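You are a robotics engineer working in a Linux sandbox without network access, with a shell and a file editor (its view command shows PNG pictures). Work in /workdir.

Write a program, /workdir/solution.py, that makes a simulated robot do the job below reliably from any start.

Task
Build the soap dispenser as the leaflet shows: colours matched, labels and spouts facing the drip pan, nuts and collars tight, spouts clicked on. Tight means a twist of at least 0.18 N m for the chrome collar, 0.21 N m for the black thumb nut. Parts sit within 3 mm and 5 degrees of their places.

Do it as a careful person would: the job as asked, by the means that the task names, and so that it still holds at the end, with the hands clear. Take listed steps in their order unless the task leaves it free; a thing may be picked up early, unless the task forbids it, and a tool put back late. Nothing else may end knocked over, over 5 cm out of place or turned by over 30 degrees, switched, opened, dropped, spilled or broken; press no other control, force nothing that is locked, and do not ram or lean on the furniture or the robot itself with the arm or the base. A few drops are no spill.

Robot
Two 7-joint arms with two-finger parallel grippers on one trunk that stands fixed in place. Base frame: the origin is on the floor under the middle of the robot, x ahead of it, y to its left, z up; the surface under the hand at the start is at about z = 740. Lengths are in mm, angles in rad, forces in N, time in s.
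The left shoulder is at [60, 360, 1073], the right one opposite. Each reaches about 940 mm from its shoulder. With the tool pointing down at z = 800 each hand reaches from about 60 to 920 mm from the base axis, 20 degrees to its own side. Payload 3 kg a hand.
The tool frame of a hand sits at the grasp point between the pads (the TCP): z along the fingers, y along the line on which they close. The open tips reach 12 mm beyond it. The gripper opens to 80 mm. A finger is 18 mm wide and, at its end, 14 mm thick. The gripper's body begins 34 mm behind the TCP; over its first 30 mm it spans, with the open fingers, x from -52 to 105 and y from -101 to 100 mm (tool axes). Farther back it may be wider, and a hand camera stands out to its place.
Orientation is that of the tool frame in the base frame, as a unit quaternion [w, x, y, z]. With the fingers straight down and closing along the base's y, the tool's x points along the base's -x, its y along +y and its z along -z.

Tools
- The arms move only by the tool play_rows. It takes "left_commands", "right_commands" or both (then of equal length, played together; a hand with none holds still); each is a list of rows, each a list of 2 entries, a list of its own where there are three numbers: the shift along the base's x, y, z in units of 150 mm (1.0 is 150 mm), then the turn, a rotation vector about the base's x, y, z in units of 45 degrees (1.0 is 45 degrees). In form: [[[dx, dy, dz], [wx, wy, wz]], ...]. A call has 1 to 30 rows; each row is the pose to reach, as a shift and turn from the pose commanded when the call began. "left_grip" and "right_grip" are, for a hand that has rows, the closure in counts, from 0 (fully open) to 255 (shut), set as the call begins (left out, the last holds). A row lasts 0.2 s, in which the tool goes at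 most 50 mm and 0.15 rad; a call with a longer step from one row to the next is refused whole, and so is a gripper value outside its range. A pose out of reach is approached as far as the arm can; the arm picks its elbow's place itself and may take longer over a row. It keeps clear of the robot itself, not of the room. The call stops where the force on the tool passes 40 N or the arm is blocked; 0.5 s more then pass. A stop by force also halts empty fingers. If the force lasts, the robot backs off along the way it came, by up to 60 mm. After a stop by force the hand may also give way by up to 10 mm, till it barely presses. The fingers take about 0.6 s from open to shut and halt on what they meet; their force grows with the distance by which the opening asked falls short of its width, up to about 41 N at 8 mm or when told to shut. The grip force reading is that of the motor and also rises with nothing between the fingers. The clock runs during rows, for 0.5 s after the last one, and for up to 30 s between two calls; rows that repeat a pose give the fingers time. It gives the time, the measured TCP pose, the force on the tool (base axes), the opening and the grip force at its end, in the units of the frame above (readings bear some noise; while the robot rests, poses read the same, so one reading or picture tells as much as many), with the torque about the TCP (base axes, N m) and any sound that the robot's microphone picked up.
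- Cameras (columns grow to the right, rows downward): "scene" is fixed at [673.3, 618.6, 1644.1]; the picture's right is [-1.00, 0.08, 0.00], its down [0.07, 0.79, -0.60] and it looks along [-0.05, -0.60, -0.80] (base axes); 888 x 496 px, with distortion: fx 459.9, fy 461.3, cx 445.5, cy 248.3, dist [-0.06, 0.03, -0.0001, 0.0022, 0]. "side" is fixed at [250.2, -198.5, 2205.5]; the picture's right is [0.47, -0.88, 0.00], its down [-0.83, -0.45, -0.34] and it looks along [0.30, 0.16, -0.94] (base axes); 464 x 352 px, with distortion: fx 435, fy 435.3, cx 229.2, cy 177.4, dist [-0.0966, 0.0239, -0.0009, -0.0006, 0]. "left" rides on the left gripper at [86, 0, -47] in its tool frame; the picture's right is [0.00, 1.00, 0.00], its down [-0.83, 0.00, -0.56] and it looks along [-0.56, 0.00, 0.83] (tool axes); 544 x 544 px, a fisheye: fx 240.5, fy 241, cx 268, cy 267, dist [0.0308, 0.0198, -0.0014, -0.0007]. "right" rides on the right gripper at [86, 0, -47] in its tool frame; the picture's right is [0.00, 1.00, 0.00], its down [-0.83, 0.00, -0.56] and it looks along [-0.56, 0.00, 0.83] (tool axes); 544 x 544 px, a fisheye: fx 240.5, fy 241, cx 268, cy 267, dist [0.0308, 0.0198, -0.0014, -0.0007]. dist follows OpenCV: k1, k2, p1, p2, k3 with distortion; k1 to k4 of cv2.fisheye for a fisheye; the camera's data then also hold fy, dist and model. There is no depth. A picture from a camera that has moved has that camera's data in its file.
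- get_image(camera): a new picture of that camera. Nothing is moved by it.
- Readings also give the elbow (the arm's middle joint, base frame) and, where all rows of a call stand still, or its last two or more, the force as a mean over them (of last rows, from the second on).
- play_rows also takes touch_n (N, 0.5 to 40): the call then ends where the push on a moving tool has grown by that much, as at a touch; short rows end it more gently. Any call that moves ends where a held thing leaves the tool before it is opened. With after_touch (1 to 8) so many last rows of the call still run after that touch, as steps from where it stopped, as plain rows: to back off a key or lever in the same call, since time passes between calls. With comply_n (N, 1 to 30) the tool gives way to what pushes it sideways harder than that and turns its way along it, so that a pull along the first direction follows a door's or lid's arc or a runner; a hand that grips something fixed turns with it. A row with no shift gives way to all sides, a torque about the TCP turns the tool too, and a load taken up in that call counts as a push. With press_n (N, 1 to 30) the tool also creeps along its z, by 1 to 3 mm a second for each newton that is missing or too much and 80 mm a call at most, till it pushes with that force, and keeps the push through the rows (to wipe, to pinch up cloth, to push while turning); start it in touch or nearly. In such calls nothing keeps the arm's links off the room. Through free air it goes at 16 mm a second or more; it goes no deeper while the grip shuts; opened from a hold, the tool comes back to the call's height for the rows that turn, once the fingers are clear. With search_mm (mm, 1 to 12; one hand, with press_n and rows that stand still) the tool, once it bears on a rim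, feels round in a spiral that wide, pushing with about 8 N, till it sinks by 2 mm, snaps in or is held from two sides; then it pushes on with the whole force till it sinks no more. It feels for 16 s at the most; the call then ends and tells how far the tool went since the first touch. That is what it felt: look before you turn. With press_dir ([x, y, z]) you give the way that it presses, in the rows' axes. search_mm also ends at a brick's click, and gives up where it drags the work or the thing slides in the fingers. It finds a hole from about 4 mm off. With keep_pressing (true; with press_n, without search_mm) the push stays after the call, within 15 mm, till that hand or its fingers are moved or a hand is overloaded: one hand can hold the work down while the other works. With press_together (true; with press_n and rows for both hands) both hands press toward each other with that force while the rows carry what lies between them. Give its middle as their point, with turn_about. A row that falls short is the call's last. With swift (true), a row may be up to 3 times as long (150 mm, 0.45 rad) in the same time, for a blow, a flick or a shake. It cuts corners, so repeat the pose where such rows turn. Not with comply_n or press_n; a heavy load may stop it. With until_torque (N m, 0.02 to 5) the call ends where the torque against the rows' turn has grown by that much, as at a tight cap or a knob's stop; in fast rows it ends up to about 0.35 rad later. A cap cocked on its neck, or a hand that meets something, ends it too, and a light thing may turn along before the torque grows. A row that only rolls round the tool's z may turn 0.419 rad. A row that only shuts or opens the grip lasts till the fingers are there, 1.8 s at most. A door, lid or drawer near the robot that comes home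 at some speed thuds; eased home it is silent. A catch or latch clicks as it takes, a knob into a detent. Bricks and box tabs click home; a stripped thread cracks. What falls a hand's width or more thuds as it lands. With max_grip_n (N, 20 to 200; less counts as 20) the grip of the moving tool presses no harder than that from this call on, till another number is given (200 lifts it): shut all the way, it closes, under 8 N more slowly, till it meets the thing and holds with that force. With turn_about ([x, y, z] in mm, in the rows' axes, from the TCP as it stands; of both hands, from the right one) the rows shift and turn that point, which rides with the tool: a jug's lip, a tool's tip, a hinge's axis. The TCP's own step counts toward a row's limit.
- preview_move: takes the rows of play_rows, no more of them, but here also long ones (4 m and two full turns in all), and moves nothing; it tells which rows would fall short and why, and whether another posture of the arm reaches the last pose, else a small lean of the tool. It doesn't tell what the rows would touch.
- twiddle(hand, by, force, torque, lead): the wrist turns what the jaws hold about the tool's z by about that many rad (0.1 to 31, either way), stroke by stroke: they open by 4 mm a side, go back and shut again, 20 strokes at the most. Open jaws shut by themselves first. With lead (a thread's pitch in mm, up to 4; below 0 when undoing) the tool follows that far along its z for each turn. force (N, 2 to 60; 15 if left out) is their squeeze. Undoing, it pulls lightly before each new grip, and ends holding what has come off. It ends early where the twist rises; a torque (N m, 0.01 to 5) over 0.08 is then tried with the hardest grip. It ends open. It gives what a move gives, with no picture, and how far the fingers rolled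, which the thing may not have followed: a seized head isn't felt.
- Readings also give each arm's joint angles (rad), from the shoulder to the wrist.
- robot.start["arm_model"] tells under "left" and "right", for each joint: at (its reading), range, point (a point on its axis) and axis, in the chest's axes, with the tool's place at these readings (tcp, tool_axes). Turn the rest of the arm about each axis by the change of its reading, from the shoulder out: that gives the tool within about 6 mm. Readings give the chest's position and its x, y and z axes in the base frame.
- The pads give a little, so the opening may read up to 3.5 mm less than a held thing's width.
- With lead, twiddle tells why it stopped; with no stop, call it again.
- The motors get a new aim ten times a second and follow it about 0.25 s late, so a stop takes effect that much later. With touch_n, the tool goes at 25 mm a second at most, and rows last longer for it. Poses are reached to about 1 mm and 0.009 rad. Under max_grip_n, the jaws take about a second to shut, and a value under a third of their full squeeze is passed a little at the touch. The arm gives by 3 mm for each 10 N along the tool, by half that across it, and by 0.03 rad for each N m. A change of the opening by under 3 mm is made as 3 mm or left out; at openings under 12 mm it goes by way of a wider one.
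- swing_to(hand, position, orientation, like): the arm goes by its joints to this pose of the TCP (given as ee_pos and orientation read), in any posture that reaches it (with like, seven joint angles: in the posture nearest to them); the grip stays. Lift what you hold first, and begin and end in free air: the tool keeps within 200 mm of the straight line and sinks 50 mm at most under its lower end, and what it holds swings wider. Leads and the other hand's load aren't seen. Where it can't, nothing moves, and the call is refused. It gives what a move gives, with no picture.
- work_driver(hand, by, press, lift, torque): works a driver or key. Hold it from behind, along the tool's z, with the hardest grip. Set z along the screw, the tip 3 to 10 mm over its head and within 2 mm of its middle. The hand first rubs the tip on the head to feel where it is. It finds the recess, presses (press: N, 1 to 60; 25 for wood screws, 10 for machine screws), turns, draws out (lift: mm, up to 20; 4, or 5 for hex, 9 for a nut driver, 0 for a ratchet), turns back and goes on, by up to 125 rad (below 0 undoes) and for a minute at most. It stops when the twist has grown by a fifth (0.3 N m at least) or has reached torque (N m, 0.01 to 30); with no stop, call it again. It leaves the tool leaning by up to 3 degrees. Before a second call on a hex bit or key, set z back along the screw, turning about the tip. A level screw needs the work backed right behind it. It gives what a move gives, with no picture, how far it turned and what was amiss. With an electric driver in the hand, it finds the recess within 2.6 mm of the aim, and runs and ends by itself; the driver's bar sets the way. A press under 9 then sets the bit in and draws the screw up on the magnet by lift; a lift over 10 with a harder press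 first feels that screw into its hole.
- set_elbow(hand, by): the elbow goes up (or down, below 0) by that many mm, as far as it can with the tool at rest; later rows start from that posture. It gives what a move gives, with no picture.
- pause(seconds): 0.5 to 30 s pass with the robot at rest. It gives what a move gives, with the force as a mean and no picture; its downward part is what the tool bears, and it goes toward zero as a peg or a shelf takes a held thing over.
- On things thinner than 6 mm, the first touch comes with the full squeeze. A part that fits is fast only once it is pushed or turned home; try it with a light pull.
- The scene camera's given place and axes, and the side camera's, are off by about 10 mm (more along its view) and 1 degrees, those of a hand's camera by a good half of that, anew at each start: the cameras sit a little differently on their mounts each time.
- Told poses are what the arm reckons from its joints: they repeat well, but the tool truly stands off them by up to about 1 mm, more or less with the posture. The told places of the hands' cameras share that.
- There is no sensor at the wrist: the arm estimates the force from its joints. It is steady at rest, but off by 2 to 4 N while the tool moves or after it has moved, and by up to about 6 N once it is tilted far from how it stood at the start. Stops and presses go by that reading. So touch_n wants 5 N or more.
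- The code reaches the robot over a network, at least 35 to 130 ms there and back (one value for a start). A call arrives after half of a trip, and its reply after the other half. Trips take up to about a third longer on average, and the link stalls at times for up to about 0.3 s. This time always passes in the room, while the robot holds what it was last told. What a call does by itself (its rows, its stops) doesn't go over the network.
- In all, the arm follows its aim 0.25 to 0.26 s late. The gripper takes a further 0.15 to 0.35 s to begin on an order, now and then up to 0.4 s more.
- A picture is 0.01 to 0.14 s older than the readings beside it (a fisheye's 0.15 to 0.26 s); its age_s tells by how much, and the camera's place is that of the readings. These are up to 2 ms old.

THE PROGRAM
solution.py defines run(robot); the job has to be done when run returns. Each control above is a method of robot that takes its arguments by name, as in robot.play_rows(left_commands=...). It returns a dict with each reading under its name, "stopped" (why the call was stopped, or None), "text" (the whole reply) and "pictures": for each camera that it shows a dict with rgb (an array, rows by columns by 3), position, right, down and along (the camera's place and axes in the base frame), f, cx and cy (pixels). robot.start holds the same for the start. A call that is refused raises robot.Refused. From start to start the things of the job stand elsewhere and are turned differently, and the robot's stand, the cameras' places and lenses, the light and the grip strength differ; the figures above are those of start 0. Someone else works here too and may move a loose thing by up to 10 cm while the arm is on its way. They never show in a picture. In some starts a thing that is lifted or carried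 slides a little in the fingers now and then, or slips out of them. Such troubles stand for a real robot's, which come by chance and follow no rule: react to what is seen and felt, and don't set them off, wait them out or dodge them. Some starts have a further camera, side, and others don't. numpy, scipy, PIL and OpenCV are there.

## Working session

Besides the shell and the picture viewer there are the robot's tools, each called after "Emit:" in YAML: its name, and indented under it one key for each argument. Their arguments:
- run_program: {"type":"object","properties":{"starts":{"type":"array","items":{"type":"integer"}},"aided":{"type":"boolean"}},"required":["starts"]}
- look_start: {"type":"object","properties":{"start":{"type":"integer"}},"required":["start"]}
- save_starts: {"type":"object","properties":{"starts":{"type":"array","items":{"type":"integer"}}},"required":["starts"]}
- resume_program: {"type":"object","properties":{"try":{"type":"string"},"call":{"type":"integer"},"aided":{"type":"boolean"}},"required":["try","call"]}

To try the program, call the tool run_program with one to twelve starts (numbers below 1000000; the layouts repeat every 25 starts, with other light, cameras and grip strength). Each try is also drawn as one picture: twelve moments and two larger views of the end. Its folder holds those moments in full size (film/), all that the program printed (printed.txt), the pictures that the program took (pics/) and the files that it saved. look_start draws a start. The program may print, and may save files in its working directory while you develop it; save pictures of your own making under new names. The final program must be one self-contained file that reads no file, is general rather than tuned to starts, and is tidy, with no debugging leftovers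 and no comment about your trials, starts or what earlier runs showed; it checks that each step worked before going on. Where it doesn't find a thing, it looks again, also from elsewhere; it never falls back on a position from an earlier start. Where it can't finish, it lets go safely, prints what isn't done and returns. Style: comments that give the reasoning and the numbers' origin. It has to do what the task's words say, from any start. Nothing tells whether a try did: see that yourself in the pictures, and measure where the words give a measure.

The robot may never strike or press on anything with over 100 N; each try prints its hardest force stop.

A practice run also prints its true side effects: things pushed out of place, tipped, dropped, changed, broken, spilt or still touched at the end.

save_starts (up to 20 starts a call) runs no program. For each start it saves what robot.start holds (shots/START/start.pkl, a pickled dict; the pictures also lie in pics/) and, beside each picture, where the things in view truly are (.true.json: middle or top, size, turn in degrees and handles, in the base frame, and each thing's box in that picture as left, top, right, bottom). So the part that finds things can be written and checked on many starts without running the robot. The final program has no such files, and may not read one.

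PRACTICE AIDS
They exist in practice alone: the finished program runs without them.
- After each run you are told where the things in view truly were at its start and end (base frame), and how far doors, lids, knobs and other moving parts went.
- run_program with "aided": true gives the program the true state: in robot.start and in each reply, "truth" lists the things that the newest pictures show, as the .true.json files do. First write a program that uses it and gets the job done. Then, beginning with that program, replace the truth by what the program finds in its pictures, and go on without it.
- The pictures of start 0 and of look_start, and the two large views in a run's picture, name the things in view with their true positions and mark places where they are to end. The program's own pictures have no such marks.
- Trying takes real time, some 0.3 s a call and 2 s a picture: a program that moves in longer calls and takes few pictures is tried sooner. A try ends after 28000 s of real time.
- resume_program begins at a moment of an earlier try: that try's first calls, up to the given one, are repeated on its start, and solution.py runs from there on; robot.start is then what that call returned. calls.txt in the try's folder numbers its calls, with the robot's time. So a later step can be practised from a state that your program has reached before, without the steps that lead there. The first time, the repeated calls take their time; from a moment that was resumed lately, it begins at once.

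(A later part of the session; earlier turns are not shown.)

View /workdir/v/a.png

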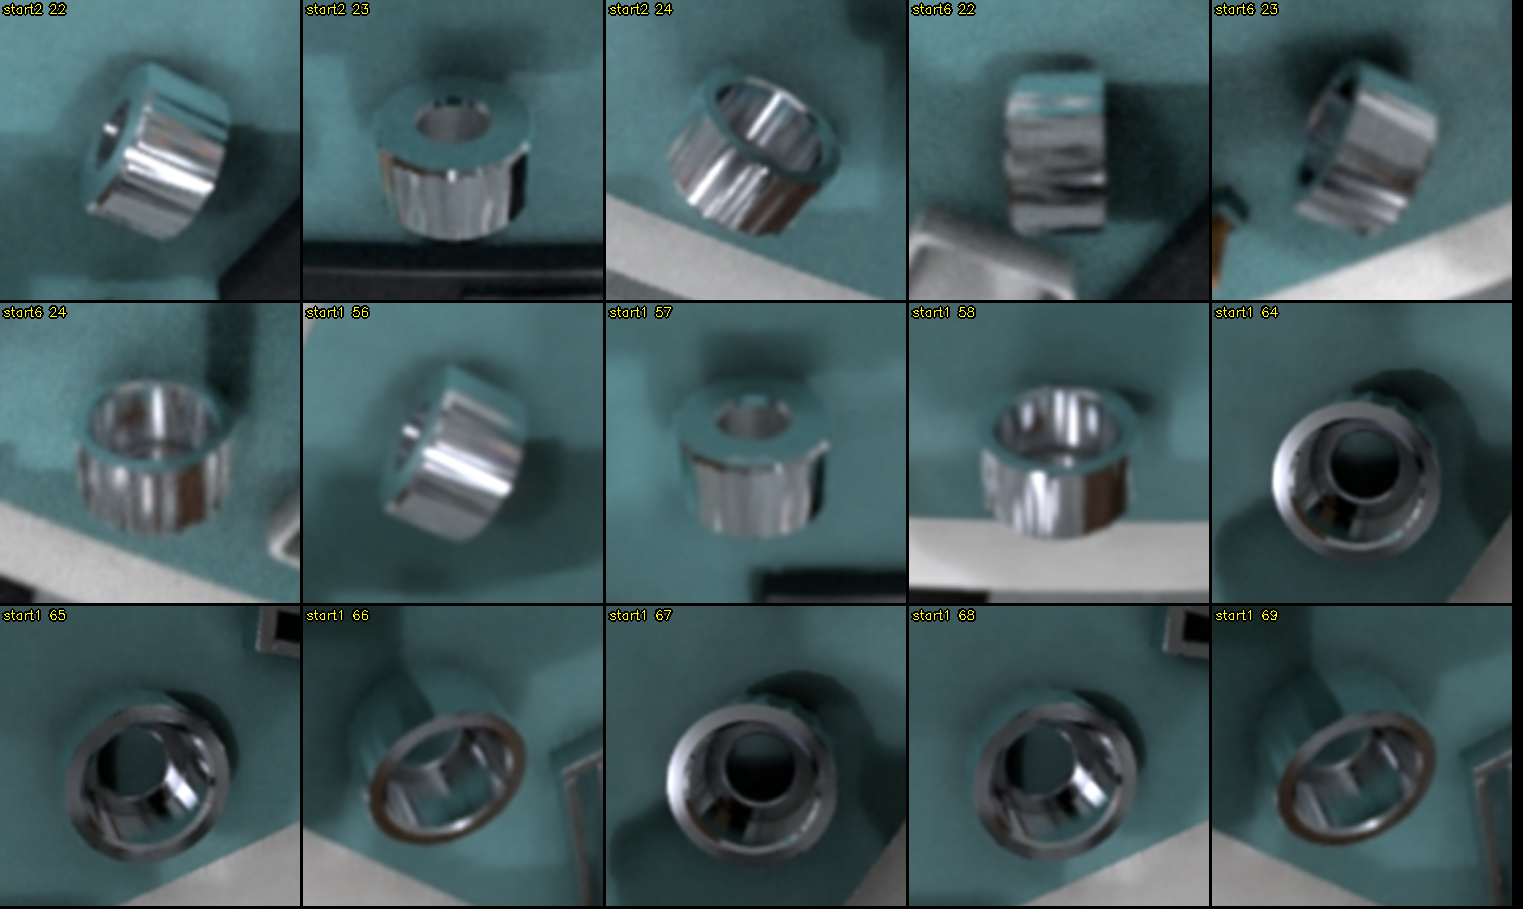

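```bash
cd /workdir && wc -l src/*.py && cat src/60_job.py
```

```text
   258 src/10_geometry.py
   249 src/20_parts.py
   234 src/30_vision.py
   126 src/32_search.py
   398 src/34_world.py
   186 src/40_arm.py
   335 src/50_plan.py
   256 src/55_scout.py
   443 src/60_job.py
  2485 total


# --------------------------------------------------------------------------------------------
# The job.
# --------------------------------------------------------------------------------------------

TOUCH = 6.0                  # N: over the 4 N by which the force reading errs in a move


class Job(Scout):
    def steps(self):
        """Give each part its place. Returns the parts in the leaflet's order."""
        w = self.world
        by_side = lambda parts: sorted(parts, key=lambda part: 0 if part.T is None else -part.T[1, 3])
        steps = [(w.pan, w.base, (-70, 0, 0.6)), (w.grid, w.pan, (0, 0, 3.2)),
                 *((tile, w.base, (-35, tile.y, 0)) for tile in w.tiles),
                 *((flask, w.base, (0, flask.y, 0)) for flask in w.flasks), (w.bar, w.base, (0, 0, 90.5)),
                 *((nut, w.base, (0, y, 95.5)) for nut, y in zip(by_side(w.nuts), (POSTS, -POSTS))),
                 *((part, flask, (0, 0, z)) for parts, z in ((by_side(w.pumps), 111), (by_side(w.collars), 99), (w.spouts, 131))
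                   for part, flask in zip(parts, w.flasks))]
        for part, host, offset in steps:
            part.host, part.on_host = host, shift(offset)
        return [part for part, _, _ in steps]

    def build(self):
        world = self.world
        self.begin()
        if self.missing():                 # what stands where isn't known could be knocked over
            self.search_table(self.survey())
        self.find(world.base)
        world.base.placed = True
        order = self.steps()
        # The step that is due is always the first one not done, so what gets knocked out is put back.
        for _ in range(len(order) + 6):
            to_come = [part for part in order if not part.done]
            if to_come:
                self.bring(to_come[0], to_come)
            else:
                self.review(world.base.middle)
                if all(part.done for part in order):
                    return

    def bring(self, part, to_come=(), away=()):
        """Put a part in its place and make it fast, in as many moves as that takes. Given points
        to keep away from, only set it aside."""
        troubles = []
        for _ in range(20):
            try:
                if self.advance(part, to_come, away):
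                    return
            except (Trouble, self.robot.Refused) as trouble:
                print(f"{part.name}: {trouble}")
                self.let_go()
                troubles.append(type(trouble))
                if len(troubles) == 8 or troubles.count(Missing) == 2:
                    break
        raise Trouble(f"the {part.name} could not be put in its place")

    def advance(self, part, to_come, away):
        """Do the next thing that a part needs. Returns whether that was the last for now."""
        if not len(away) and not part.host.placed:               # that has to be put right first
            return True
        self.find(part)
        if not part.inspected and not part.placed and (part.misses or not part.upright):
            self.inspect(part)
        if part.faces is not None and not len(away):
            self.look_for_label(part)
        # A part that only fell into its place may be caught just over it: it is put in anew.
        part.placed = part.placed or (part.fitted and part.sits)
        if part.placed:
            if not part.done:
                (self.tighten if part.thread else self.point)(part)
            return part.done
        if part.kind.name in ("flask", "pump"):                  # these are what gets in the hand's way
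            self.make_room(to_come)
        # What leans is set on its foot first, and so is a part whose label is still hidden.
        move = self.next_move(part, len(away) or part.faces is not None or (part.kind.stands and not part.upright), away)
        if not move:
            return False
        try:
            if not self.approach(part, move):
                return False
            self.pick(part, move)
            if move.final:
                self.rake(move.arm, to_come)
                self.fit_in(part, move)
            else:
                self.set_down(move.arm, move.to)
        except (Trouble, self.robot.Refused) as trouble:
            if not isinstance(trouble, Slip):                    # another grip may do better
                part.misses.append(move.start @ move.grasp)
            raise
        return len(away) > 0 or part.done

    # ---- Making room

    def effort(self, part, *without):
        """How awkward it is to take a part where it is; infinite if it can't be done."""
        return self.planner.take(part, self.world.relief(part, *without))[1].min()

    def make_room(self, to_come):
        """Set aside now what the hand could no longer get at when its turn comes."""
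        for k, part in enumerate(to_come[1:], 1):
            if part.T is None and part.last is not None:
                self.review(place(part.last, part.kind.middle))
            if part.T is not None:
                with self.world.supposing({other: other.seat for other in to_come[:k]}):
                    shut_in = np.isinf(self.effort(part))
                if shut_in and np.isfinite(self.effort(part)):
                    self.bring(part, away=[part.middle])

    def next_move(self, part, aside, away):
        """A move for the part; a loose part that lies on it or is in the way is set aside first."""
        for other in self.world.loose(part):
            on_it = other.middle[2] > part.middle[2] and Relief(part.solids).at(other.middle) > 0
            if on_it and self.planner.plan(other, other.seat, True, [part.middle]):
                self.bring(other, away=[part.middle])
                return None
        move = self.planner.plan(part, part.seat, aside, away)
        if move:
            return move
        gaps = {other: other.solids.distance(part.middle[None])[0] for other in self.world.loose(part)}
        near = [other for other in sorted(gaps, key=gaps.get)[:5] if gaps[other] < 125]
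        # First its neighbours, alone or together; then what may take up the room to set it down in.
        for groups in ([[other] for other in near] + [near[:k] for k in range(2, len(near) + 1)],
                       [[other] for other in gaps if other not in near]):
            options = []
            for group in groups:
                with self.world.supposing(dict.fromkeys(group)):
                    if freed := self.planner.plan(part, part.seat, aside, away):
                        options.append((freed.cost + Planner.STAGE * len(group), freed.to, group))
            for _, to, group in sorted(options, key=lambda option: option[0]):
                needed = np.concatenate([place(T, part.kind.skin[::len(part.kind.skin) // 20]) for T in (part.T, to)])
                for other in group:
                    if self.planner.plan(other, other.seat, True, needed):
                        self.bring(other, away=needed)
                        return None
        if move := self.planner.extricate(part, away):
            return move
        part.ghosts.append(part.middle)
        part.lose()
        raise Trouble("no hand can get at it")

    def rake(self, arm, to_come):
        """With a pump in hand, push out into the open what stands in too tight a nook for a hand."""
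        world = self.world
        for part in world.loose() if arm.part in world.pumps else ():
            if part in to_come and part.kind.radius < 45 and np.isinf(self.effort(part, *world.loose())):
                for _ in range(6):
                    push = self.effort(part, *world.loose()) > 7 and self.planner.push(arm, part)
                    if not push:
                        break
                    self.travel(arm, raised(push[0], 35))
                    if self.lower(arm, push[0], 1.5) < 3:
                        arm.line(push[1], 5, touch_n=TOUCH)
                    arm.line(raised(arm.pose, 45), DESCENT, rest=2)
                    if not arm.holding:
                        raise Slip()
                    view = self.look(arm)
                    self.check_hold(arm, view)
                    self.inspect(part, [view])

    # ---- Taking

    def lower(self, arm, T, enough, step=5):
        """Go straight down towards a pose until a touch. Returns how far over it the hand ends. The
        force reading can err by as much as a touch, so one that comes too early is tried again."""
        for _ in range(5):
            before = arm.pose[2, 3]
            stopped = arm.line(T, step, touch_n=TOUCH)
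            short = arm.pose[2, 3] - T[2, 3]
            if arm.part and not arm.holding:
                raise Slip()
            if not stopped and short > 1.5:                      # it bears on something: ease off
                arm.play([raised(arm.pose, short - 0.5)])
            if not stopped or short <= enough or before - arm.pose[2, 3] < 0.8:
                break
        return short

    def approach(self, part, move):
        """Go over the part and look again. Returns whether the planned move still holds."""
        view = self.look(move.arm, raised(move.start @ move.grasp, HOVER), move.opening)
        # One picture tells distance and turn poorly; the earlier ones make up for that.
        T = self.world.refine(part, part.T, [view, *part.views], FLAT, CLOSE_UP)[1]
        if part.kind.fold == 0 and part.upright:                 # a round part keeps the turn it was given
            T = shift(T[:3, 3] - part.T[:3, 3]) @ part.T
        evidence, moved = self.world.evidence(part, T, [view]), part.off(T)
        if not part.inspected and (evidence < 1.2 * part.kind.seen or moved > 3):
            self.inspect(part)
            return False
        if evidence < part.kind.seen:      # it was seen from close by a moment ago: the fingers hide it
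            return True
        move.start, part.T = T @ inverse(part.T) @ move.start, T
        return moved < 3.5

    def pick(self, part, move):
        arm, tool = move.arm, move.start @ move.grasp
        arm.width, rise = move.width, self.planner.rise(part, part.T, self.world.relief(part)) + 10
        arm.line(raised(tool, HOVER - 8))
        blocked = self.lower(arm, tool, 1.5) > 2.5
        if not blocked:
            arm.grip(0, max_grip_n=200)
            if move.rough:                 # the pads square it up, which makes it narrower
                arm.width = min(arm.width, arm.gap + 1)
        if blocked or not arm.holding:
            gap = arm.gap
            arm.grip(move.opening)
            arm.line(raised(arm.pose, HOVER), DESCENT)
            part.ghosts.append(part.middle)
            part.lose()
            raise Trouble("the hand met something on its way down" if blocked else f"the jaws shut to {gap} mm, not {move.width}")
        # The pads centre the part and square it up; along them it stays as it was seen.
        x, _, z, _, tip, _ = unscrew(inverse(arm.pose) @ tool)
        arm.part, arm.hold, arm.origin = part, screw(np.array([x, 0, z, 0, tip, 0])) @ inverse(move.grasp), move.start
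        part.last, part.T, part.turned, part.ghosts = part.T, None, 0.0, []
        part.fitted = part.felt = part.tight = False
        arm.line(raised(arm.pose, rise), DESCENT)
        if not arm.holding:
            raise Slip()

    # ---- Putting

    def check_hold(self, arm, view):
        """A part may have slid down or tipped between the pads; held by its round body or neck, a
        spout or a flask may also have swivelled."""
        part, T = arm.part, arm.pose @ arm.hold
        closing = arm.pose[:3, 1]
        axes = np.transpose([unit(np.cross(closing, Z)), closing, unit(np.cross(np.cross(closing, Z), closing))])
        swivel = 12 * (part.kind.name in ("spout", "flask") and arm.width < 30)
        how = [view], (0.7, 0.3, 4, 0.3, 5, 0.5), CLOSE_UP, pose(arm.pose[:3, 3], axes)
        # One fit follows a slide of some 3 mm; after 16 mm little is left between the pads.
        fits = [self.world.refine_swivelled(part, raised(T, -slide), swivel, *how) for slide in range(0, 17, 4)]
        evidence, seen = max(fits, key=lambda result: result[0] - 0.04 * (result is not fits[0]))
        with self.world.supposing({part: T}):
            if part.off(seen) > 1.5 and evidence > max(self.world.evidence(part, T, [view]) + 0.1, part.kind.seen):
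                arm.hold = inverse(arm.pose) @ seen

    def check_host(self, part, view):
        """Whether the place for a part is still about where it was. One picture doesn't tell the
        base's place better than several did; a flask or the pan has play, and is fitted anew."""
        world = self.world
        evidence, T = world.refine_base([view])
        moved = np.linalg.norm(place(T @ inverse(world.base.T), part.seat[:3, 3]) - part.seat[:3, 3])
        if part.host is not world.base:
            sign, T = world.refine(part.host, part.host.T, [view], (1, 1, 0.1, 0.1, 0.1, 1))
            world.move(part.host, T if sign > part.host.kind.seen else part.host.T)
        return evidence > 0.15 and moved < 7

    def release(self, arm):
        """Open and rise straight. The part is taken to be where the hand held it."""
        part, T = arm.part, arm.pose @ arm.hold
        arm.grip(min(max(arm.width + 12, 13), 80))
        arm.part, part.T, part.views, part.inspected = None, T, [], False
        arm.line(arm.drawn_in(raised(arm.pose, HOVER)), DESCENT, rest=2)

    def set_down(self, arm, T):
        part = arm.part
        rise = self.planner.rise(part, T, self.world.relief()) + 20
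        self.check_hold(arm, self.look(arm, raised(T @ inverse(arm.hold), rise)))
        tool = T @ inverse(arm.hold)
        arm.line(raised(tool, rise - 3))
        if abs(T[2, 2]) > 0.99 and not part.kind.stands:         # into a holder
            self.insert(arm, tool)
        else:
            self.lower(arm, raised(tool, -7), 10)
        self.release(arm)
        fallen = part.kind.levelled(part.T)                      # let go of on its edge, it falls onto its nearest side
        part.T = raised(fallen, place(T, part.kind.skin)[:, 2].min() - place(fallen, part.kind.skin)[:, 2].min())

    def insert(self, arm, tool):
        """Lower a part into its place; where it catches on the rim, feel or tap round the spot. It
        is in once it is well under the rim: it may have slid down a few mm in the fingers."""
        kind = arm.part.kind
        self.lower(arm, raised(tool, kind.entry + 3), 1)
        taps = [(0, 0)] + [(radius, 180 + 60 * k + 30 * ring) for ring, radius in enumerate((1.1, 2.2)) for k in range(6)]
        for radius, towards in taps:
            aim = shift(radius * leaning(90, towards)) @ tool
            if radius:
                arm.play([raised(arm.pose, 3), raised(aim, arm.pose[2, 3] + 3 - aim[2, 3])])
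            # A pan or a grid that catches at one end tips in the fingers, which then get within 2 or 4.5 mm.
            over, allowed = self.lower(arm, raised(aim, -7), 9, 3) - 7, {"pan": 1.5, "grid": 3}.get(kind.name, min(kind.entry / 2, 5))
            # Feeling round bears on the rim all the while, so it is only for small parts that go onto the base itself.
            if not radius and allowed <= over < kind.entry + 5 and kind.name in ("tile", "nut"):
                arm.play([raised(arm.pose, 1)])
                arm.part.felt = True
                if arm.feel():
                    allowed = kind.entry - 1
                over = arm.pose[2, 3] - tool[2, 3]
            if over < allowed and arm.holding:
                return True
        return False

    def snap(self, arm, tool):
        """Put a spout on its stem and push it home. That takes about 12 N, by which the arm gives some 7 mm."""
        arm.heard = ""
        if self.insert(arm, tool):
            home = raised(arm.pose, tool[2, 3] - arm.pose[2, 3])
            for deep in (raised(home, -8), raised(home, -12)):
                if "snap" not in arm.heard:
                    arm.play(between(arm.pose, deep, 3) + [deep] + between(deep, home, 6), touch_n=24)
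        arm.part.tight = "snap" in arm.heard
        return arm.part.tight

    def point(self, part):
        """A spout that is clicked on still turns on its stem: turn it to face the drip pan."""
        grasps, cost, start = self.planner.take(part, self.world.relief(part))
        move = self.planner.cheapest(grasps, np.where(grasps.fine, cost, np.inf), start, start, np.isfinite(cost))
        if not move:
            raise Trouble("no hand can get at it to turn it")
        arm, tool, yaw = move.arm, move.start @ move.grasp, part.yaw
        self.look(arm, raised(tool, HOVER), move.opening)
        if self.lower(arm, tool, 1.5) < 2.5:
            arm.grip(0, max_grip_n=30)
            arm.roll(yaw + np.sign(yaw) * part.slack, 2, 0)
            arm.grip(move.opening)
        arm.line(raised(arm.pose, HOVER), DESCENT, rest=2)
        self.verify(part, [self.look(arm)])
        part.slack = np.clip(part.slack + np.sign(yaw) * part.yaw, 0, 12)

    def fit_in(self, part, move):
        arm, spin = move.arm, inverse(part.seat) @ move.to
        rise = self.planner.rise(part, part.seat, self.world.relief()) + 18
        view = self.look(arm, raised(part.seat @ spin @ inverse(arm.hold), rise))
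        self.check_hold(arm, view)
        with self.world.supposing({part: arm.pose @ arm.hold}):                  # it hides what is behind it
            as_known = self.check_host(part, view)
        if as_known or part.retried:
            tool = part.seat @ spin @ inverse(arm.hold)
            arm.line(raised(tool, rise - 4))
            if self.snap(arm, tool) if part in self.world.spouts else self.insert(arm, tool):
                self.release(arm)
                part.fitted = True
                return self.verify(part, [self.look(arm)])
            arm.line(raised(tool, rise), DESCENT)
        self.let_go()
        self.measure_hosts(part)
        part.retried = True
        raise Trouble("it does not go in" if as_known else "its place is not as it was seen before")

    def verify(self, part, views):
        """See that a part sits in its place: from over it and, where that leaves a doubt, from all round."""
        world, part.T = self.world, part.seat
        evidence, T = world.refine_swivelled(part, part.seat, 9 * (part in world.spouts), views, SNUG)
        if evidence < part.kind.seen or part.felt or part in (world.pan, world.grid):
            views = self.close_ups(part)
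            self.confirm([world.base], views)
            evidence, T = world.refine_swivelled(part, part.seat, 60 * (part in world.spouts), views, SNUG)
            if self.perched(part, views) | self.perched(part.host, views):
                raise Trouble("it is caught on the rim")
        if evidence > 0.8 * part.kind.seen:
            part.T = T
        elif not part.tight:               # a click tells more than a poor picture
            part.lose()
            raise Trouble("it does not sit in its place")
        if part.kind.label is not None:
            if world.label_shares(part, views)[0, 1] < 0.15:
                views = self.look_at_face(part, part.T)
            bare, weight = world.label_shares(part, views)[0]
            if weight > 0.08 and bare > 0.26 * weight:
                part.lose()
                raise Trouble("its label is not in front")
        part.placed = True

    def let_go(self):
        """After trouble: put back what is still held, and note what is not."""
        for arm in self.arms:
            part = arm.part
            if part and arm.holding:
                try:
                    self.set_down(arm, arm.origin)
                except (Trouble, self.robot.Refused) as trouble:
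                    print(f"{part.name}: {trouble}")
            if arm.part:
                self.release(arm)
                part.lose()

    # ---- Screwing

    def stroke(self, arm, thread, most, torque):
        """Shut on a threaded part, turn it by up to so much, and let go. Returns how far the hand
        turned and whether the part held against the torque (N m), or None for no part."""
        start, arm.width = arm.twist(arm.pose), thread.width
        # At this squeeze the pads slip at some 0.6 N m: well over what is asked, and no thread strips.
        arm.grip(0, max_grip_n=30)
        found = arm.holding
        held = found and bool(arm.roll(most, 20, thread.pitch, until_torque=torque))
        if held:                           # slowly on, till the pads slip
            arm.roll(30, 4, thread.pitch)
        turned = start - arm.twist(arm.pose)
        arm.grip(thread.width + 10)
        return (turned, held) if found else None

    def tighten(self, part):
        """Turn a nut or a collar, stroke by stroke, until it has held against the fingers four times."""
        thread = THREADS[part.kind.name]
        aim = tool_at(place(part.seat, (0, 0, thread.height - thread.sink)))
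        arm = max(self.arms, key=lambda arm: arm.posture(aim)[0])
        first = arm.side * np.degrees(arm.last_joint.mean()) + 125
        tool = aim @ turn(Z, arm.twist(aim) - first)
        self.look(arm, arm.drawn_in(raised(tool, HOVER - 15)), thread.width + 12)
        found, held = self.lower(arm, tool, 1.5) < 2.5, 0
        while found and held < 4 and part.turned < thread.turn + 1500:
            at = first - arm.twist(arm.pose)
            if at > 170:
                arm.roll(-at, 23, thread.pitch)
                at = 0
                if apart(arm.pose, tool)[0] > 0.8:
                    arm.play([tool])
            # The torque reading is rough: on the way down only a high one is heeded, and a stroke
            # that isn't stopped there shows that the stops before it meant nothing.
            torque = 0.35 if part.turned < thread.turn - 100 else thread.twist + 0.04
            if found := self.stroke(arm, thread, 240 - at, torque):
                part.turned += found[0]
                held = held + 1 if found[1] else held * (part.turned > thread.turn)
        # One that binds before its thread is run down is cocked, and is taken off again.
        part.tight = held == 4 and part.turned > 0.8 * thread.turn
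        if found and not part.tight:
            for _ in range(2):             # a nut's turns are too many for one call
                by = np.radians(min(part.turned, thread.turn) / 2 + 45)
                self.readings.update(self.robot.twiddle(hand=arm.name, by=-by, lead=-thread.pitch))
            arm.grip(thread.width + 10)
            part.fitted = False
        arm.line(arm.drawn_in(raised(arm.pose, HOVER - 15)), DESCENT)
        if not part.tight:
            part.lose()
            self.measure_hosts(part)
            raise Trouble("it does not run down its thread" if found else "the fingers do not find it on its thread")
        part.T = part.seat


def run(robot):
    cv2.setNumThreads(1)
    job = Job(robot)
    try:
        job.build()
    except (Trouble, robot.Refused) as trouble:
        print(f"Stopped: {trouble}.")
        job.let_go()
    for arm in job.arms:
        with contextlib.suppress(Trouble, robot.Refused):
            job.park(arm)
    undone = [part.name for part in job.world.parts if not part.done and part is not job.world.leaflet]
    print("Not done: " + ", ".join(undone) + "." if undone else "The dispenser is built.")
```

```bash
cd /workdir && cat src/34_world.py
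```

```text
# --------------------------------------------------------------------------------------------
# The robot's picture of the bench: which part is where.
# --------------------------------------------------------------------------------------------

# Doubts for fit(), in mm and degrees along and about x, y and z.
FLAT = (6, 6, 0.1, 0.05, 0.05, 8)          # it lies flat and may only have slid
FREE = (6, 6, 4, 6, 6, 8)
SNUG = (1.2, 1.2, 0.3, 0.3, 0.3, 1.5)      # it sits in its place, which leaves it a little play
CLOSE_UP = (9, 7, 5, 4, 3, 2, 1.5)         # reaches for fit(), in pixels, when the camera is near


class Part:
    def __init__(self, kind, colour=None, y=0.0):
        self.kind, self.shape, self.y = KINDS[kind], KINDS[kind].shape, y
        self.tone = colour or self.kind.tone
        self.name = f"{colour} {kind}" if colour else kind
        self.T = None                      # its pose; None while that isn't known
        self.last = None                   # where it was last known to be
        self.host = self.on_host = None    # the part that it goes on, and its place in that one's frame
        self.fitted = False                # whether the hand felt it go into its place
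        self.felt = False                  # whether it had to feel round for that, which drags the base along
        self.placed = self.tight = False   # whether it was seen there, and is screwed or clicked fast
        self.thread = THREADS[kind].sink if kind in THREADS else 0.0
        self.turned = 0.0                  # how far it has been screwed on
        self.slack = 0.0                   # by how much it fell short of the hand's last turn to point it
        self.retried = False               # whether its place has been measured anew
        self.misses = []                   # tool poses with which something went wrong
        self.ghosts = []                   # places where the fingers did not find it
        self.lose()

    def lose(self):
        self.last, self.T, self.placed = self.last if self.T is None else self.T, None, False
        self.views = []                    # the pictures that its pose is from
        self.inspected = False             # whether those were taken from close by, from several sides
        # Until its label is found: for each place where that may be, what was seen there.
        self.faces = None if self.kind.label is None else np.zeros((4, 2))

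    def find(self, T, views):
        """Of the poses with the same outline, the one is taken that is turned least from the last."""
        self.T, self.views = min(T @ self.kind.likes, key=lambda like: 0 if self.last is None else apart(like, self.last)[1]), views

    def off(self, T):
        """By how much a pose differs from the part's own, where that is most."""
        return np.linalg.norm(place(T, self.kind.skin) - place(self.T, self.kind.skin), axis=1).max()

    @property
    def done(self):
        """A spout is left with half of the 5 degrees that the task allows; the rest is for the eye's error."""
        return self.placed and (self.tight and abs(self.yaw) < 2.5 if self.kind.name == "spout" else self.tight or not self.thread)

    @property
    def yaw(self):
        """How far it is turned from its place."""
        return wrap(self.kind.fold * heading((inverse(self.seat) @ self.T)[:3, 0])) / max(self.kind.fold, 1)

    @property
    def seat(self):
        """Its place; until it is tight, on top of its thread."""
        host = self.host.T if self.host.placed else self.host.seat
        if self.host.kind.name == "flask":                       # it may stand a little askew in its pocket
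            host = pose(host[:3, 3], self.host.seat[:3, :3])
        return host @ self.on_host @ shift(0, 0, 0 if self.tight else self.thread)

    @property
    def sits(self):
        """Whether it is in its place as nearly as pictures tell; a thread may still be undone."""
        x, y, z = place(inverse(self.seat), self.T[:3, 3])
        return self.upright and np.hypot(x, y) < 2.5 and -2.5 - self.thread * (not self.tight) < z < 2.5 and abs(self.yaw) < 4 and self.faces is None

    @property
    def upright(self):
        return self.T[2, 2] > np.cos(np.radians(4))

    @property
    def middle(self):
        return place(self.T, self.kind.middle)

    @property
    def solids(self):
        return self.shape.solids.at(self.T)


class World:
    def __init__(self):
        self.mat = types.SimpleNamespace(shape=mat_shape(), T=None)
        self.bench = bench_shape().solids
        self.leaflet, self.base, self.pan, self.grid, self.bar = map(Part, ("leaflet", "base", "pan", "grid", "bar"))
        self.tiles, self.flasks, self.spouts = ([Part(kind, colour, y) for colour, y in POCKETS.items()]
                                                for kind in ("tile", "flask", "spout"))
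        self.pumps, self.collars = ([Part(kind) for _ in POCKETS] for kind in ("pump", "collar"))
        self.nuts = [Part("nut"), Part("nut")]
        # In the order in which they are looked for: what is easy to tell comes first.
        self.parts = [self.base, self.bar, self.leaflet, *self.tiles, *self.pumps, *self.flasks, self.pan,
                      self.grid, *self.spouts, *self.nuts, *self.collars]
        self.reliefs = {}

    def known(self, *without):
        return [part for part in self.parts if part.T is not None and part not in without]

    def solids(self, *without):
        return sum((part.solids for part in self.known(*without)), self.bench.at(self.mat.T))

    @contextlib.contextmanager
    def supposing(self, poses):
        """For a while, take parts to be at other poses, or (None) not to be there at all."""
        before = {part: part.T for part in poses}
        for part in poses:
            part.T = poses[part]
        yield
        for part in poses:
            part.T = before[part]

    def loose(self, *without):
        return [part for part in self.known(self.leaflet, *without) if not part.placed]

    def holders(self, part):
        """The part's poses in the free holders for its kind."""
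        poses = [self.mat.T @ shift(at) for at in HOLDERS.get(part.kind.name, ())]
        return [T for T in poses if all(np.linalg.norm(other.middle - place(T, part.kind.middle)) > 25 for other in self.known(part))]

    def locked(self, part):
        """Whether a part is held fast by a thread or a click, its own or that of a part over it."""
        over = {"flask": self.nuts, "bar": self.nuts, "pump": [collar for collar in self.collars if collar.host is part.host]}
        return any(other.tight for other in over.get(part.kind.name, [part]))

    def relief(self, *without):
        """The relief of all that is known; that of the bench and the last one made are kept."""
        key = b"".join(part.T.tobytes() for part in self.known(*without))
        if self.reliefs.get("key") != key:
            if self.reliefs.get("mat") is not self.mat.T:
                self.reliefs.update(mat=self.mat.T, bench=Relief(self.bench.at(self.mat.T)).z)
            loose = sum((part.solids for part in self.known(*without)), Solids())
            self.reliefs.update(key=key, all=Relief(loose, self.reliefs["bench"]))
        return self.reliefs["all"]

    def ground(self, *without):
        """The height on which a thing may rest at given points: the relief without its thin walls."""
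        level = cv2.morphologyEx(self.relief(*without).z, cv2.MORPH_OPEN, np.ones((11, 11)))
        return Relief(Solids(), np.maximum(level, TABLE)).at

    def best_views(self, part, T, views, count=6):
        """The views that show a part at this pose largest."""
        others, points = self.solids(part), place(T, part.shape.edges[::len(part.shape.edges) // 12 + 1, :3])
        worth = [(view.sees(points) & ~others.hide(points, view.eye, -1)).mean()
                 / np.linalg.norm(points.mean(0) - view.eye) ** 2 for view in views]
        return [views[k] for k in np.argsort(worth)[::-1][:count] if worth[k] > 0.1 * max(worth)]

    def witness(self, part, T, views):
        """From 0 for no sign of a part at this pose to 1 for every edge in its place; and how much
        of its edges is in view, in points as seen from 200 mm."""
        others = self.solids(part)
        agreement, weight = np.sum([(0, 0)] + [view.evidence(part.shape, T, others, part.tone) for view in views], axis=0)
        return agreement / (weight + 3), weight

    def evidence(self, part, T, views):
        return self.witness(part, T, views)[0]

    def refine(self, part, T, views, doubt, reaches=(5, 4, 3, 2, 1.5), frame=None):
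        """Fit a part from a guess some mm off. The doubts are about its middle, or in the given
        frame. Gives (evidence, pose)."""
        others = self.solids(part)
        if part.tone in HUES and doubt[0] > 3:                   # the edge of a colour is found from farther off
            T = fit(part.shape, T, views, others, doubt, shift(place(T, part.kind.middle)), (14, 10, 7), part.tone)
        T = fit(part.shape, T, views, others, doubt, shift(place(T, part.kind.middle)) if frame is None else frame, reaches)
        return self.evidence(part, T, views), T

    def refine_swivelled(self, part, T, most, *arguments):
        """The same for a part that may have swivelled by up to so much, more than one fit can follow.
        A flask's outline tells its turn only faintly, so for it a swivel has to fit clearly better."""
        fits = {degrees: self.refine(part, T @ turn(Z, degrees), *arguments) for degrees in range(-most, most + 1, 3)}
        return fits[max(fits, key=lambda degrees: fits[degrees][0] - 0.04 * (degrees != 0 and part in self.flasks))]

    def refine_perched(self, part, views):
        """The pose of the pan or the grid if it is caught on the rim round its place, else None.
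        It has then slid towards one end, which is some 5 mm up, and its middle is half of that."""
        guesses = [np.eye(4)] + [shift(0, end * y, 2.3) @ turn(X, end * 1.4) for end in (1, -1) for y in range(0, 19, 3)]
        evidence, T = max((self.refine(part, part.seat @ guess, views, FREE) for guess in guesses), key=lambda result: result[0])
        up = place(T, part.kind.middle)[2] - place(part.seat, part.kind.middle)[2]
        return T if evidence > 0.8 * part.kind.seen and up > 1.4 else None

    def move(self, part, T):
        """Note that a part has moved, with all that sits on it."""
        for other in self.known():
            if other.placed and other.host is part:
                self.move(other, T @ inverse(part.T) @ other.T)
        part.T = T

    def refine_base(self, views):
        """Fit the base together with all that sits on it, which hides much of it. Gives (evidence, pose)."""
        whole, placed = Shape(), [part for part in self.known() if part.placed]
        for part in placed:
            whole.join(part.shape, inverse(self.base.T) @ part.T)
        others = self.solids(*placed)
        T = fit(whole, self.base.T, views, others, FLAT, reaches=CLOSE_UP)
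        agreement, weight = np.sum([view.evidence(whole, T, others) for view in views], axis=0)
        return agreement / (weight + 3), T

    def label_shares(self, part, views):
        """For each place where a part's label may be: how much of it was seen bare, and at all."""
        shares, others = np.zeros((4, 2)), self.solids(part)
        for (k, face), view in itertools.product(enumerate(part.T @ part.kind.likes), views):
            points = place(face, part.kind.label)
            sight = view.eye - points.mean((0, 1))
            square_on, uv, points = -face[:3, 0] @ unit(sight), view.project(points), points.reshape(-1, 3)
            weight = (view.sees(points) & ~others.hide(points, view.eye, 3)) * square_on * 200 ** 2 / (sight @ sight)
            if part.kind.name == "flask" and square_on > 0.25:
                shares[k] += np.mean(weight * sample(view.tones[part.tone], uv).ravel() / 255), weight.mean()
            elif part.kind.name == "tile" and weight.min() > 0.9:                # only close-ups show its letters
                # White letters make the colour's paleness go up and down along the row: by 0.045 or
                # more, against 0.02 on a bare face.
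                rgb = sample(view.image, uv).mean(0)
                paleness = rgb.min(1) / (rgb.max(1) + 1)
                rough = np.std(paleness - ndimage.gaussian_filter1d(paleness, 3))
                shares[k] += weight.mean() * np.array([np.exp(-(rough / 0.027) ** 2), 1])
        return shares

    def find_label(self, part, views):
        """Turn a part's pose to put the label where it is likeliest. That is sure once the label is
        seen, or three of its four places are seen bare."""
        likes = part.kind.likes
        bare, weight = (faces := part.faces + self.label_shares(part, views)).T
        # A label shows under a sixth of the flask's colour; a bare face, even with glare, over a quarter.
        share = np.where(weight > 0.08, bare / (weight + 1e-9), 0.23)
        turned = np.array([apart(part.T @ like, part.T if part.last is None else part.last)[1] for like in likes])
        best = likes[np.argmin(share + 1e-5 * turned)]
        part.T, part.faces = part.T @ best, faces[[np.abs(likes - best @ like).sum((1, 2)).argmin() for like in likes]]
        if share.min() < 0.2 or (share > 0.26).sum() == 3:
            part.faces = None

    def examine(self, part, T, views, ground):
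        """Fit a part as lying flat and, on uneven ground, also as leaning. Gives (evidence, pose)."""
        skin, middle = place(T, part.kind.skin), place(T, part.kind.middle)
        heights = ground(middle + (skin - middle) * 1.2)
        heights = heights[heights < skin[:, 2].min() + 25]
        if not len(heights):
            return 0.0, T
        results = [self.refine_resting(part, shift(0, 0, z - skin[:, 2].min()) @ T, views, ground, FLAT)
                   for z in {np.percentile(heights, share, method="nearest") for share in (30, 70)}]
        if np.ptp(heights) > 3:
            results.append(self.refine_resting(part, settle(part.kind, T, ground), views, ground))
        if part.last is not None and (self.relief(part).at(skin) - ground(skin)).max() > 3:      # it fell on thin walls
            results.append(self.refine_resting(part, settle(part.kind, T, self.relief(part).at), views, ground))
        return max(results, key=lambda result: result[0])

    def refine_resting(self, part, T, views, ground, doubt=FREE):
        """Fit a part that has to end on the ground, neither over nor in it, and leaning by under 50
        degrees. A fit that is free in all six ways has to do a little better than a flat one."""
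        evidence, T = self.refine(part, T, views, doubt)
        skin, rest = place(T, part.kind.skin), part.kind.nearest_rest(T)
        under, lean = self.relief(part).at(skin, 1), angle_between(rest[2, :3], T[2, :3])
        if doubt is FREE and lean < 12 and np.ptp(under) < 1:    # there is nothing for it to lean on
            T = part.kind.levelled(T)
            return self.refine_resting(part, raised(T, under[0] - place(T, part.kind.skin)[:, 2].min()), views, ground, FLAT)
        floating, sunk = np.percentile(skin[:, 2] - under, 1), np.percentile(ground(skin, -3) - skin[:, 2], 98)
        return evidence - 0.02 * (doubt is FREE) - 0.03 * max(floating - 2, 0) - 0.08 * max(sunk - 2, 0) - (lean > 50), T

    def polish(self, part, evidence, T, views, ground):
        """A fit can catch on the wrong edges: try again from around it while that helps."""
        for _ in range(3):
            rest = part.kind.nearest_rest(T)
            R, middle = T @ inverse(rest), place(T, part.kind.middle)
            along, across = np.ptp(place(rest, part.kind.skin), axis=0)[:2] / 12 + 4
            hops = [shift(k * along, 0, 0) for k in (1, -1)] + [shift(0, k * across, 0) for k in (1, -1)]
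            if part.kind.looks or rest[2, 2] < 0.9:
                hops += [turn(Z, k * min(25, 800 / part.kind.radius)) for k in (1, -1)]
            level = shift(middle) @ swing(R[:3, 2], Z) @ pose(axes=R[:3, :3])
            results = [self.examine(part, level @ hop @ pose(axes=rest[:3, :3]) @ shift(-part.kind.middle), views, ground)
                       for hop in hops]
            if R[2, 2] < 0.99:
                results += [self.refine_resting(part, about(middle, turn(axis, k)) @ T, views, ground)
                            for axis in (X, Y) for k in (0, 10, -10)]
            if part is self.bar:           # its sides and two of its holes also fit one hole further on
                results += [self.refine_resting(part, T @ shift(0, k * PITCH, 0), views, ground) for k in (1, -1)]
            best = max(results, key=lambda result: result[0])
            if best[0] < evidence + 0.015:
                break
            evidence, T = best
        return evidence, T

    def caught(self, part, views):
        """Fits for a part that was last over a holder or its own place: in it, or caught on top of it."""
        entry = part.kind.entry
        for T in self.holders(part) + ([part.seat] if part.host and part.host.placed else []):
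            if np.linalg.norm((T - part.last)[:2, 3]) < 100 and (near := self.best_views(part, T, views)):
                for height, doubt in ((0, FLAT), (0, FREE), (entry / 2, FREE), (entry, FREE)):
                    evidence, fitted = self.refine(part, raised(T, height), near, doubt)
                    # An empty place has some edges like the part's own, so it takes more to count.
                    yield evidence - 0.05 - 0.03 * (doubt is FREE), fitted, near

    def search(self, parts, views, low, high, strict=1.0):
        """Look for lost parts between two corners (x, y); those that are found get their pose."""
        ground = self.ground()
        flat = Layers(views, low, high, ground)
        # A part that leans on a step has its foot on the lower ground beside it.
        lowest = lambda cells: ndimage.minimum_filter(ground(cells), 29)
        stepped = Layers(views, low, high, lowest)
        by_a_step = np.ptp([f(flat.cells[..., 2], 15) for f in (ndimage.minimum_filter, ndimage.maximum_filter)], axis=0) > 3
        for part in parts:
            kind, results = part.kind, []

            def merit(result):
                evidence, T, _ = result
                return evidence - 0.06 * sum(np.linalg.norm(place(T, kind.middle) - ghost) < 8 for ghost in part.ghosts)

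            def consider(layers, rest, count, fitter, allowed=True):
                span = 360 if rest[2, 2] ** 2 < 0.99 else 360 / kind.looks if kind.looks else 1
                # The turn between two tries moves the part's end by under two cells.
                yaws = np.arange(0, span, min(200 / kind.radius, 12))
                seeds = [seed for seed in layers.find(part.shape, rest, yaws, part.tone, 14, allowed)
                         if not self.collides(part, seed[1], 0.12)]
                for score, T in seeds[:count]:
                    near = self.best_views(part, T, views)
                    if near and score > 0.4 * seeds[0][0]:
                        evidence, T = fitter(part, T, near, ground)
                        if not self.collides(part, T):
                            # It is likeliest upright, and not on top of something else.
                            perched = place(T, kind.skin)[:, 2].min() > TABLE + MAT + 3
                            results.append((evidence - 0.03 * (1 - T[2, 2]) - 0.12 * perched * (part.last is None), T, near))
                results.sort(key=merit, reverse=True)

            if part.last is not None and (near := self.best_views(part, part.last, views)):
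                evidence, T = self.refine_resting(part, part.last, near, ground)
                results += [] if self.collides(part, T) else [(evidence, T, near)]
            for rest in kind.unheld:
                consider(flat, rest, 4 if rest[2, 2] > 0.9 else 2, self.examine)
            if not results or merit(results[0]) < kind.seen + 0.15:
                if kind.radius < 45:
                    for degrees, axis in itertools.product((22, 44, 66), (X, -X, Y, -Y) if kind.looks else (X,)):
                        consider(stepped, kind.resting(turn(axis, degrees)), 2, self.refine_resting, by_a_step)
                else:                      # a long part may bridge two things as high as the base
                    consider(flat, raised(kind.unheld[0], 12), 2, self.examine)
            if results and results[0][0] > 0.5 * kind.seen:
                results[0] = *self.polish(part, *results[0], ground), results[0][2]
            if part.last is not None:
                results += self.caught(part, views)
            if results and merit(best := max(results, key=merit)) > strict * kind.seen:
                part.find(*best[1:])

    def collides(self, part, T, share=0.04):
        """Whether more than a share of a part at this pose would be inside others, or it is off the table."""
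        bench = self.bench.at(self.mat.T)
        others = sum((other.solids for other in self.known(part)), bench.only(slice(2, None)))
        skin = place(T, part.kind.skin[::len(part.kind.skin) // 150 + 1])
        on_table = bench.only([0]).distance(np.r_[skin.mean(0)[:2], TABLE - 1][None])[0] < 0
        distance = others.distance(skin)
        middles = np.reshape([other.middle for other in self.known(part)], (-1, 3))
        swallows = (part.shape.solids.at(T).distance(middles) < -4).any()
        return not on_table or swallows or (distance < -1).mean() > share or (distance < 1).mean() > 0.4 + share

    def find_mat(self, views):
        """Roughly, as the place where a teal rectangle of its size fits best. Gives how well, up to 1."""
        cells = np.stack(np.meshgrid(np.arange(350, 1250, 5.0), np.arange(-950, 950, 5.0), [TABLE + MAT], indexing="ij"), -1)[:, :, 0]
        teal, total = np.zeros((2, *cells.shape[:2]), np.float32)
        for view in views:
            weight = view.sees(cells.reshape(-1, 3), 4).reshape(total.shape) * (400 / np.linalg.norm(cells - view.eye, axis=-1)) ** 4
            teal, total = teal + weight * sample(view.tones["teal"], view.project(cells)) / 255, total + weight
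        teal, best = (teal / (total + 0.003)).astype(np.float32), 0
        patch = np.stack(np.meshgrid(*[np.arange(-460, 461, 5.0)] * 2, [-1], indexing="ij"), -1).reshape(-1, 3)
        for yaw in range(-15, 16, 3):
            distance = self.mat.shape.solids.at(turn(Z, yaw)).distance(patch).reshape(185, 185)
            # Teal counts most just inside the rim, and against it just outside.
            pattern = np.where(distance < 0, 1 + 2 * (distance > -25), -3 * (distance < 25))
            score = cv2.filter2D(teal, -1, (pattern / pattern[distance < 0].sum()).astype(np.float32), borderType=cv2.BORDER_CONSTANT)
            if score.max() > best:
                best, self.mat.T = score.max(), shift(cells.reshape(-1, 3)[score.argmax()]) @ turn(Z, yaw)
        return best

    def find_leaflet(self, views):
        """Its print, slid down the slope to the table, falls on the line of its foot."""
        behind = place(self.mat.T, (260, 0, 80))
        views = [view for view in views if np.linalg.norm(view.project(behind) - view.centre) < 190]
        x, y, z = place(inverse(self.mat.T), triangulate(views)).T
        foot = x - (z + MAT) / np.tan(np.radians(60))
        keep = (foot > 150) & (foot < 300) & (z > 10) & (np.abs(y) < 400)
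        if keep.sum() > 20:
            slope, at_middle = siegelslopes(foot[keep], y[keep])
            middle = np.percentile(y[keep & (np.abs(foot - slope * y - at_middle) < 4)], [1, 99]).mean()
            self.leaflet.T = self.mat.T @ shift(at_middle + slope * middle, middle, -MAT) @ turn(Z, -np.degrees(np.arctan(slope)))


def settle(kind, T, ground):
    """Let a part down onto uneven ground: tip it, with its top kept in place, while its middle sinks."""
    skin = kind.skin[::len(kind.skin) // 400 + 1]
    top = place(T, kind.middle)
    top[2] = place(T, skin)[:, 2].max()
    for limit in (0.15, 0.15, 0.08, 0.03):
        points = place(T, skin)
        arm, room = points - points.mean(0), points[:, 2] - ground(points)
        keep = room > -12                  # what is higher than that stands beside it, not under it
        if not keep.any():
            break
        sink, *tip = linprog([1, 0, 0], -np.c_[room * 0 + 1, arm[:, 1], -arm[:, 0]][keep], room[keep],
                             bounds=[(None, None), (-limit, limit), (-limit, limit)]).x
        T = about(np.r_[top[:2], points[:, 2].mean()] if limit < 0.1 else top, screw(np.r_[0, 0, 0, tip, 0])) @ T
        T = shift(0, 0, points[:, 2].mean() + sink - place(T, skin)[:, 2].mean()) @ T
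    return T
```

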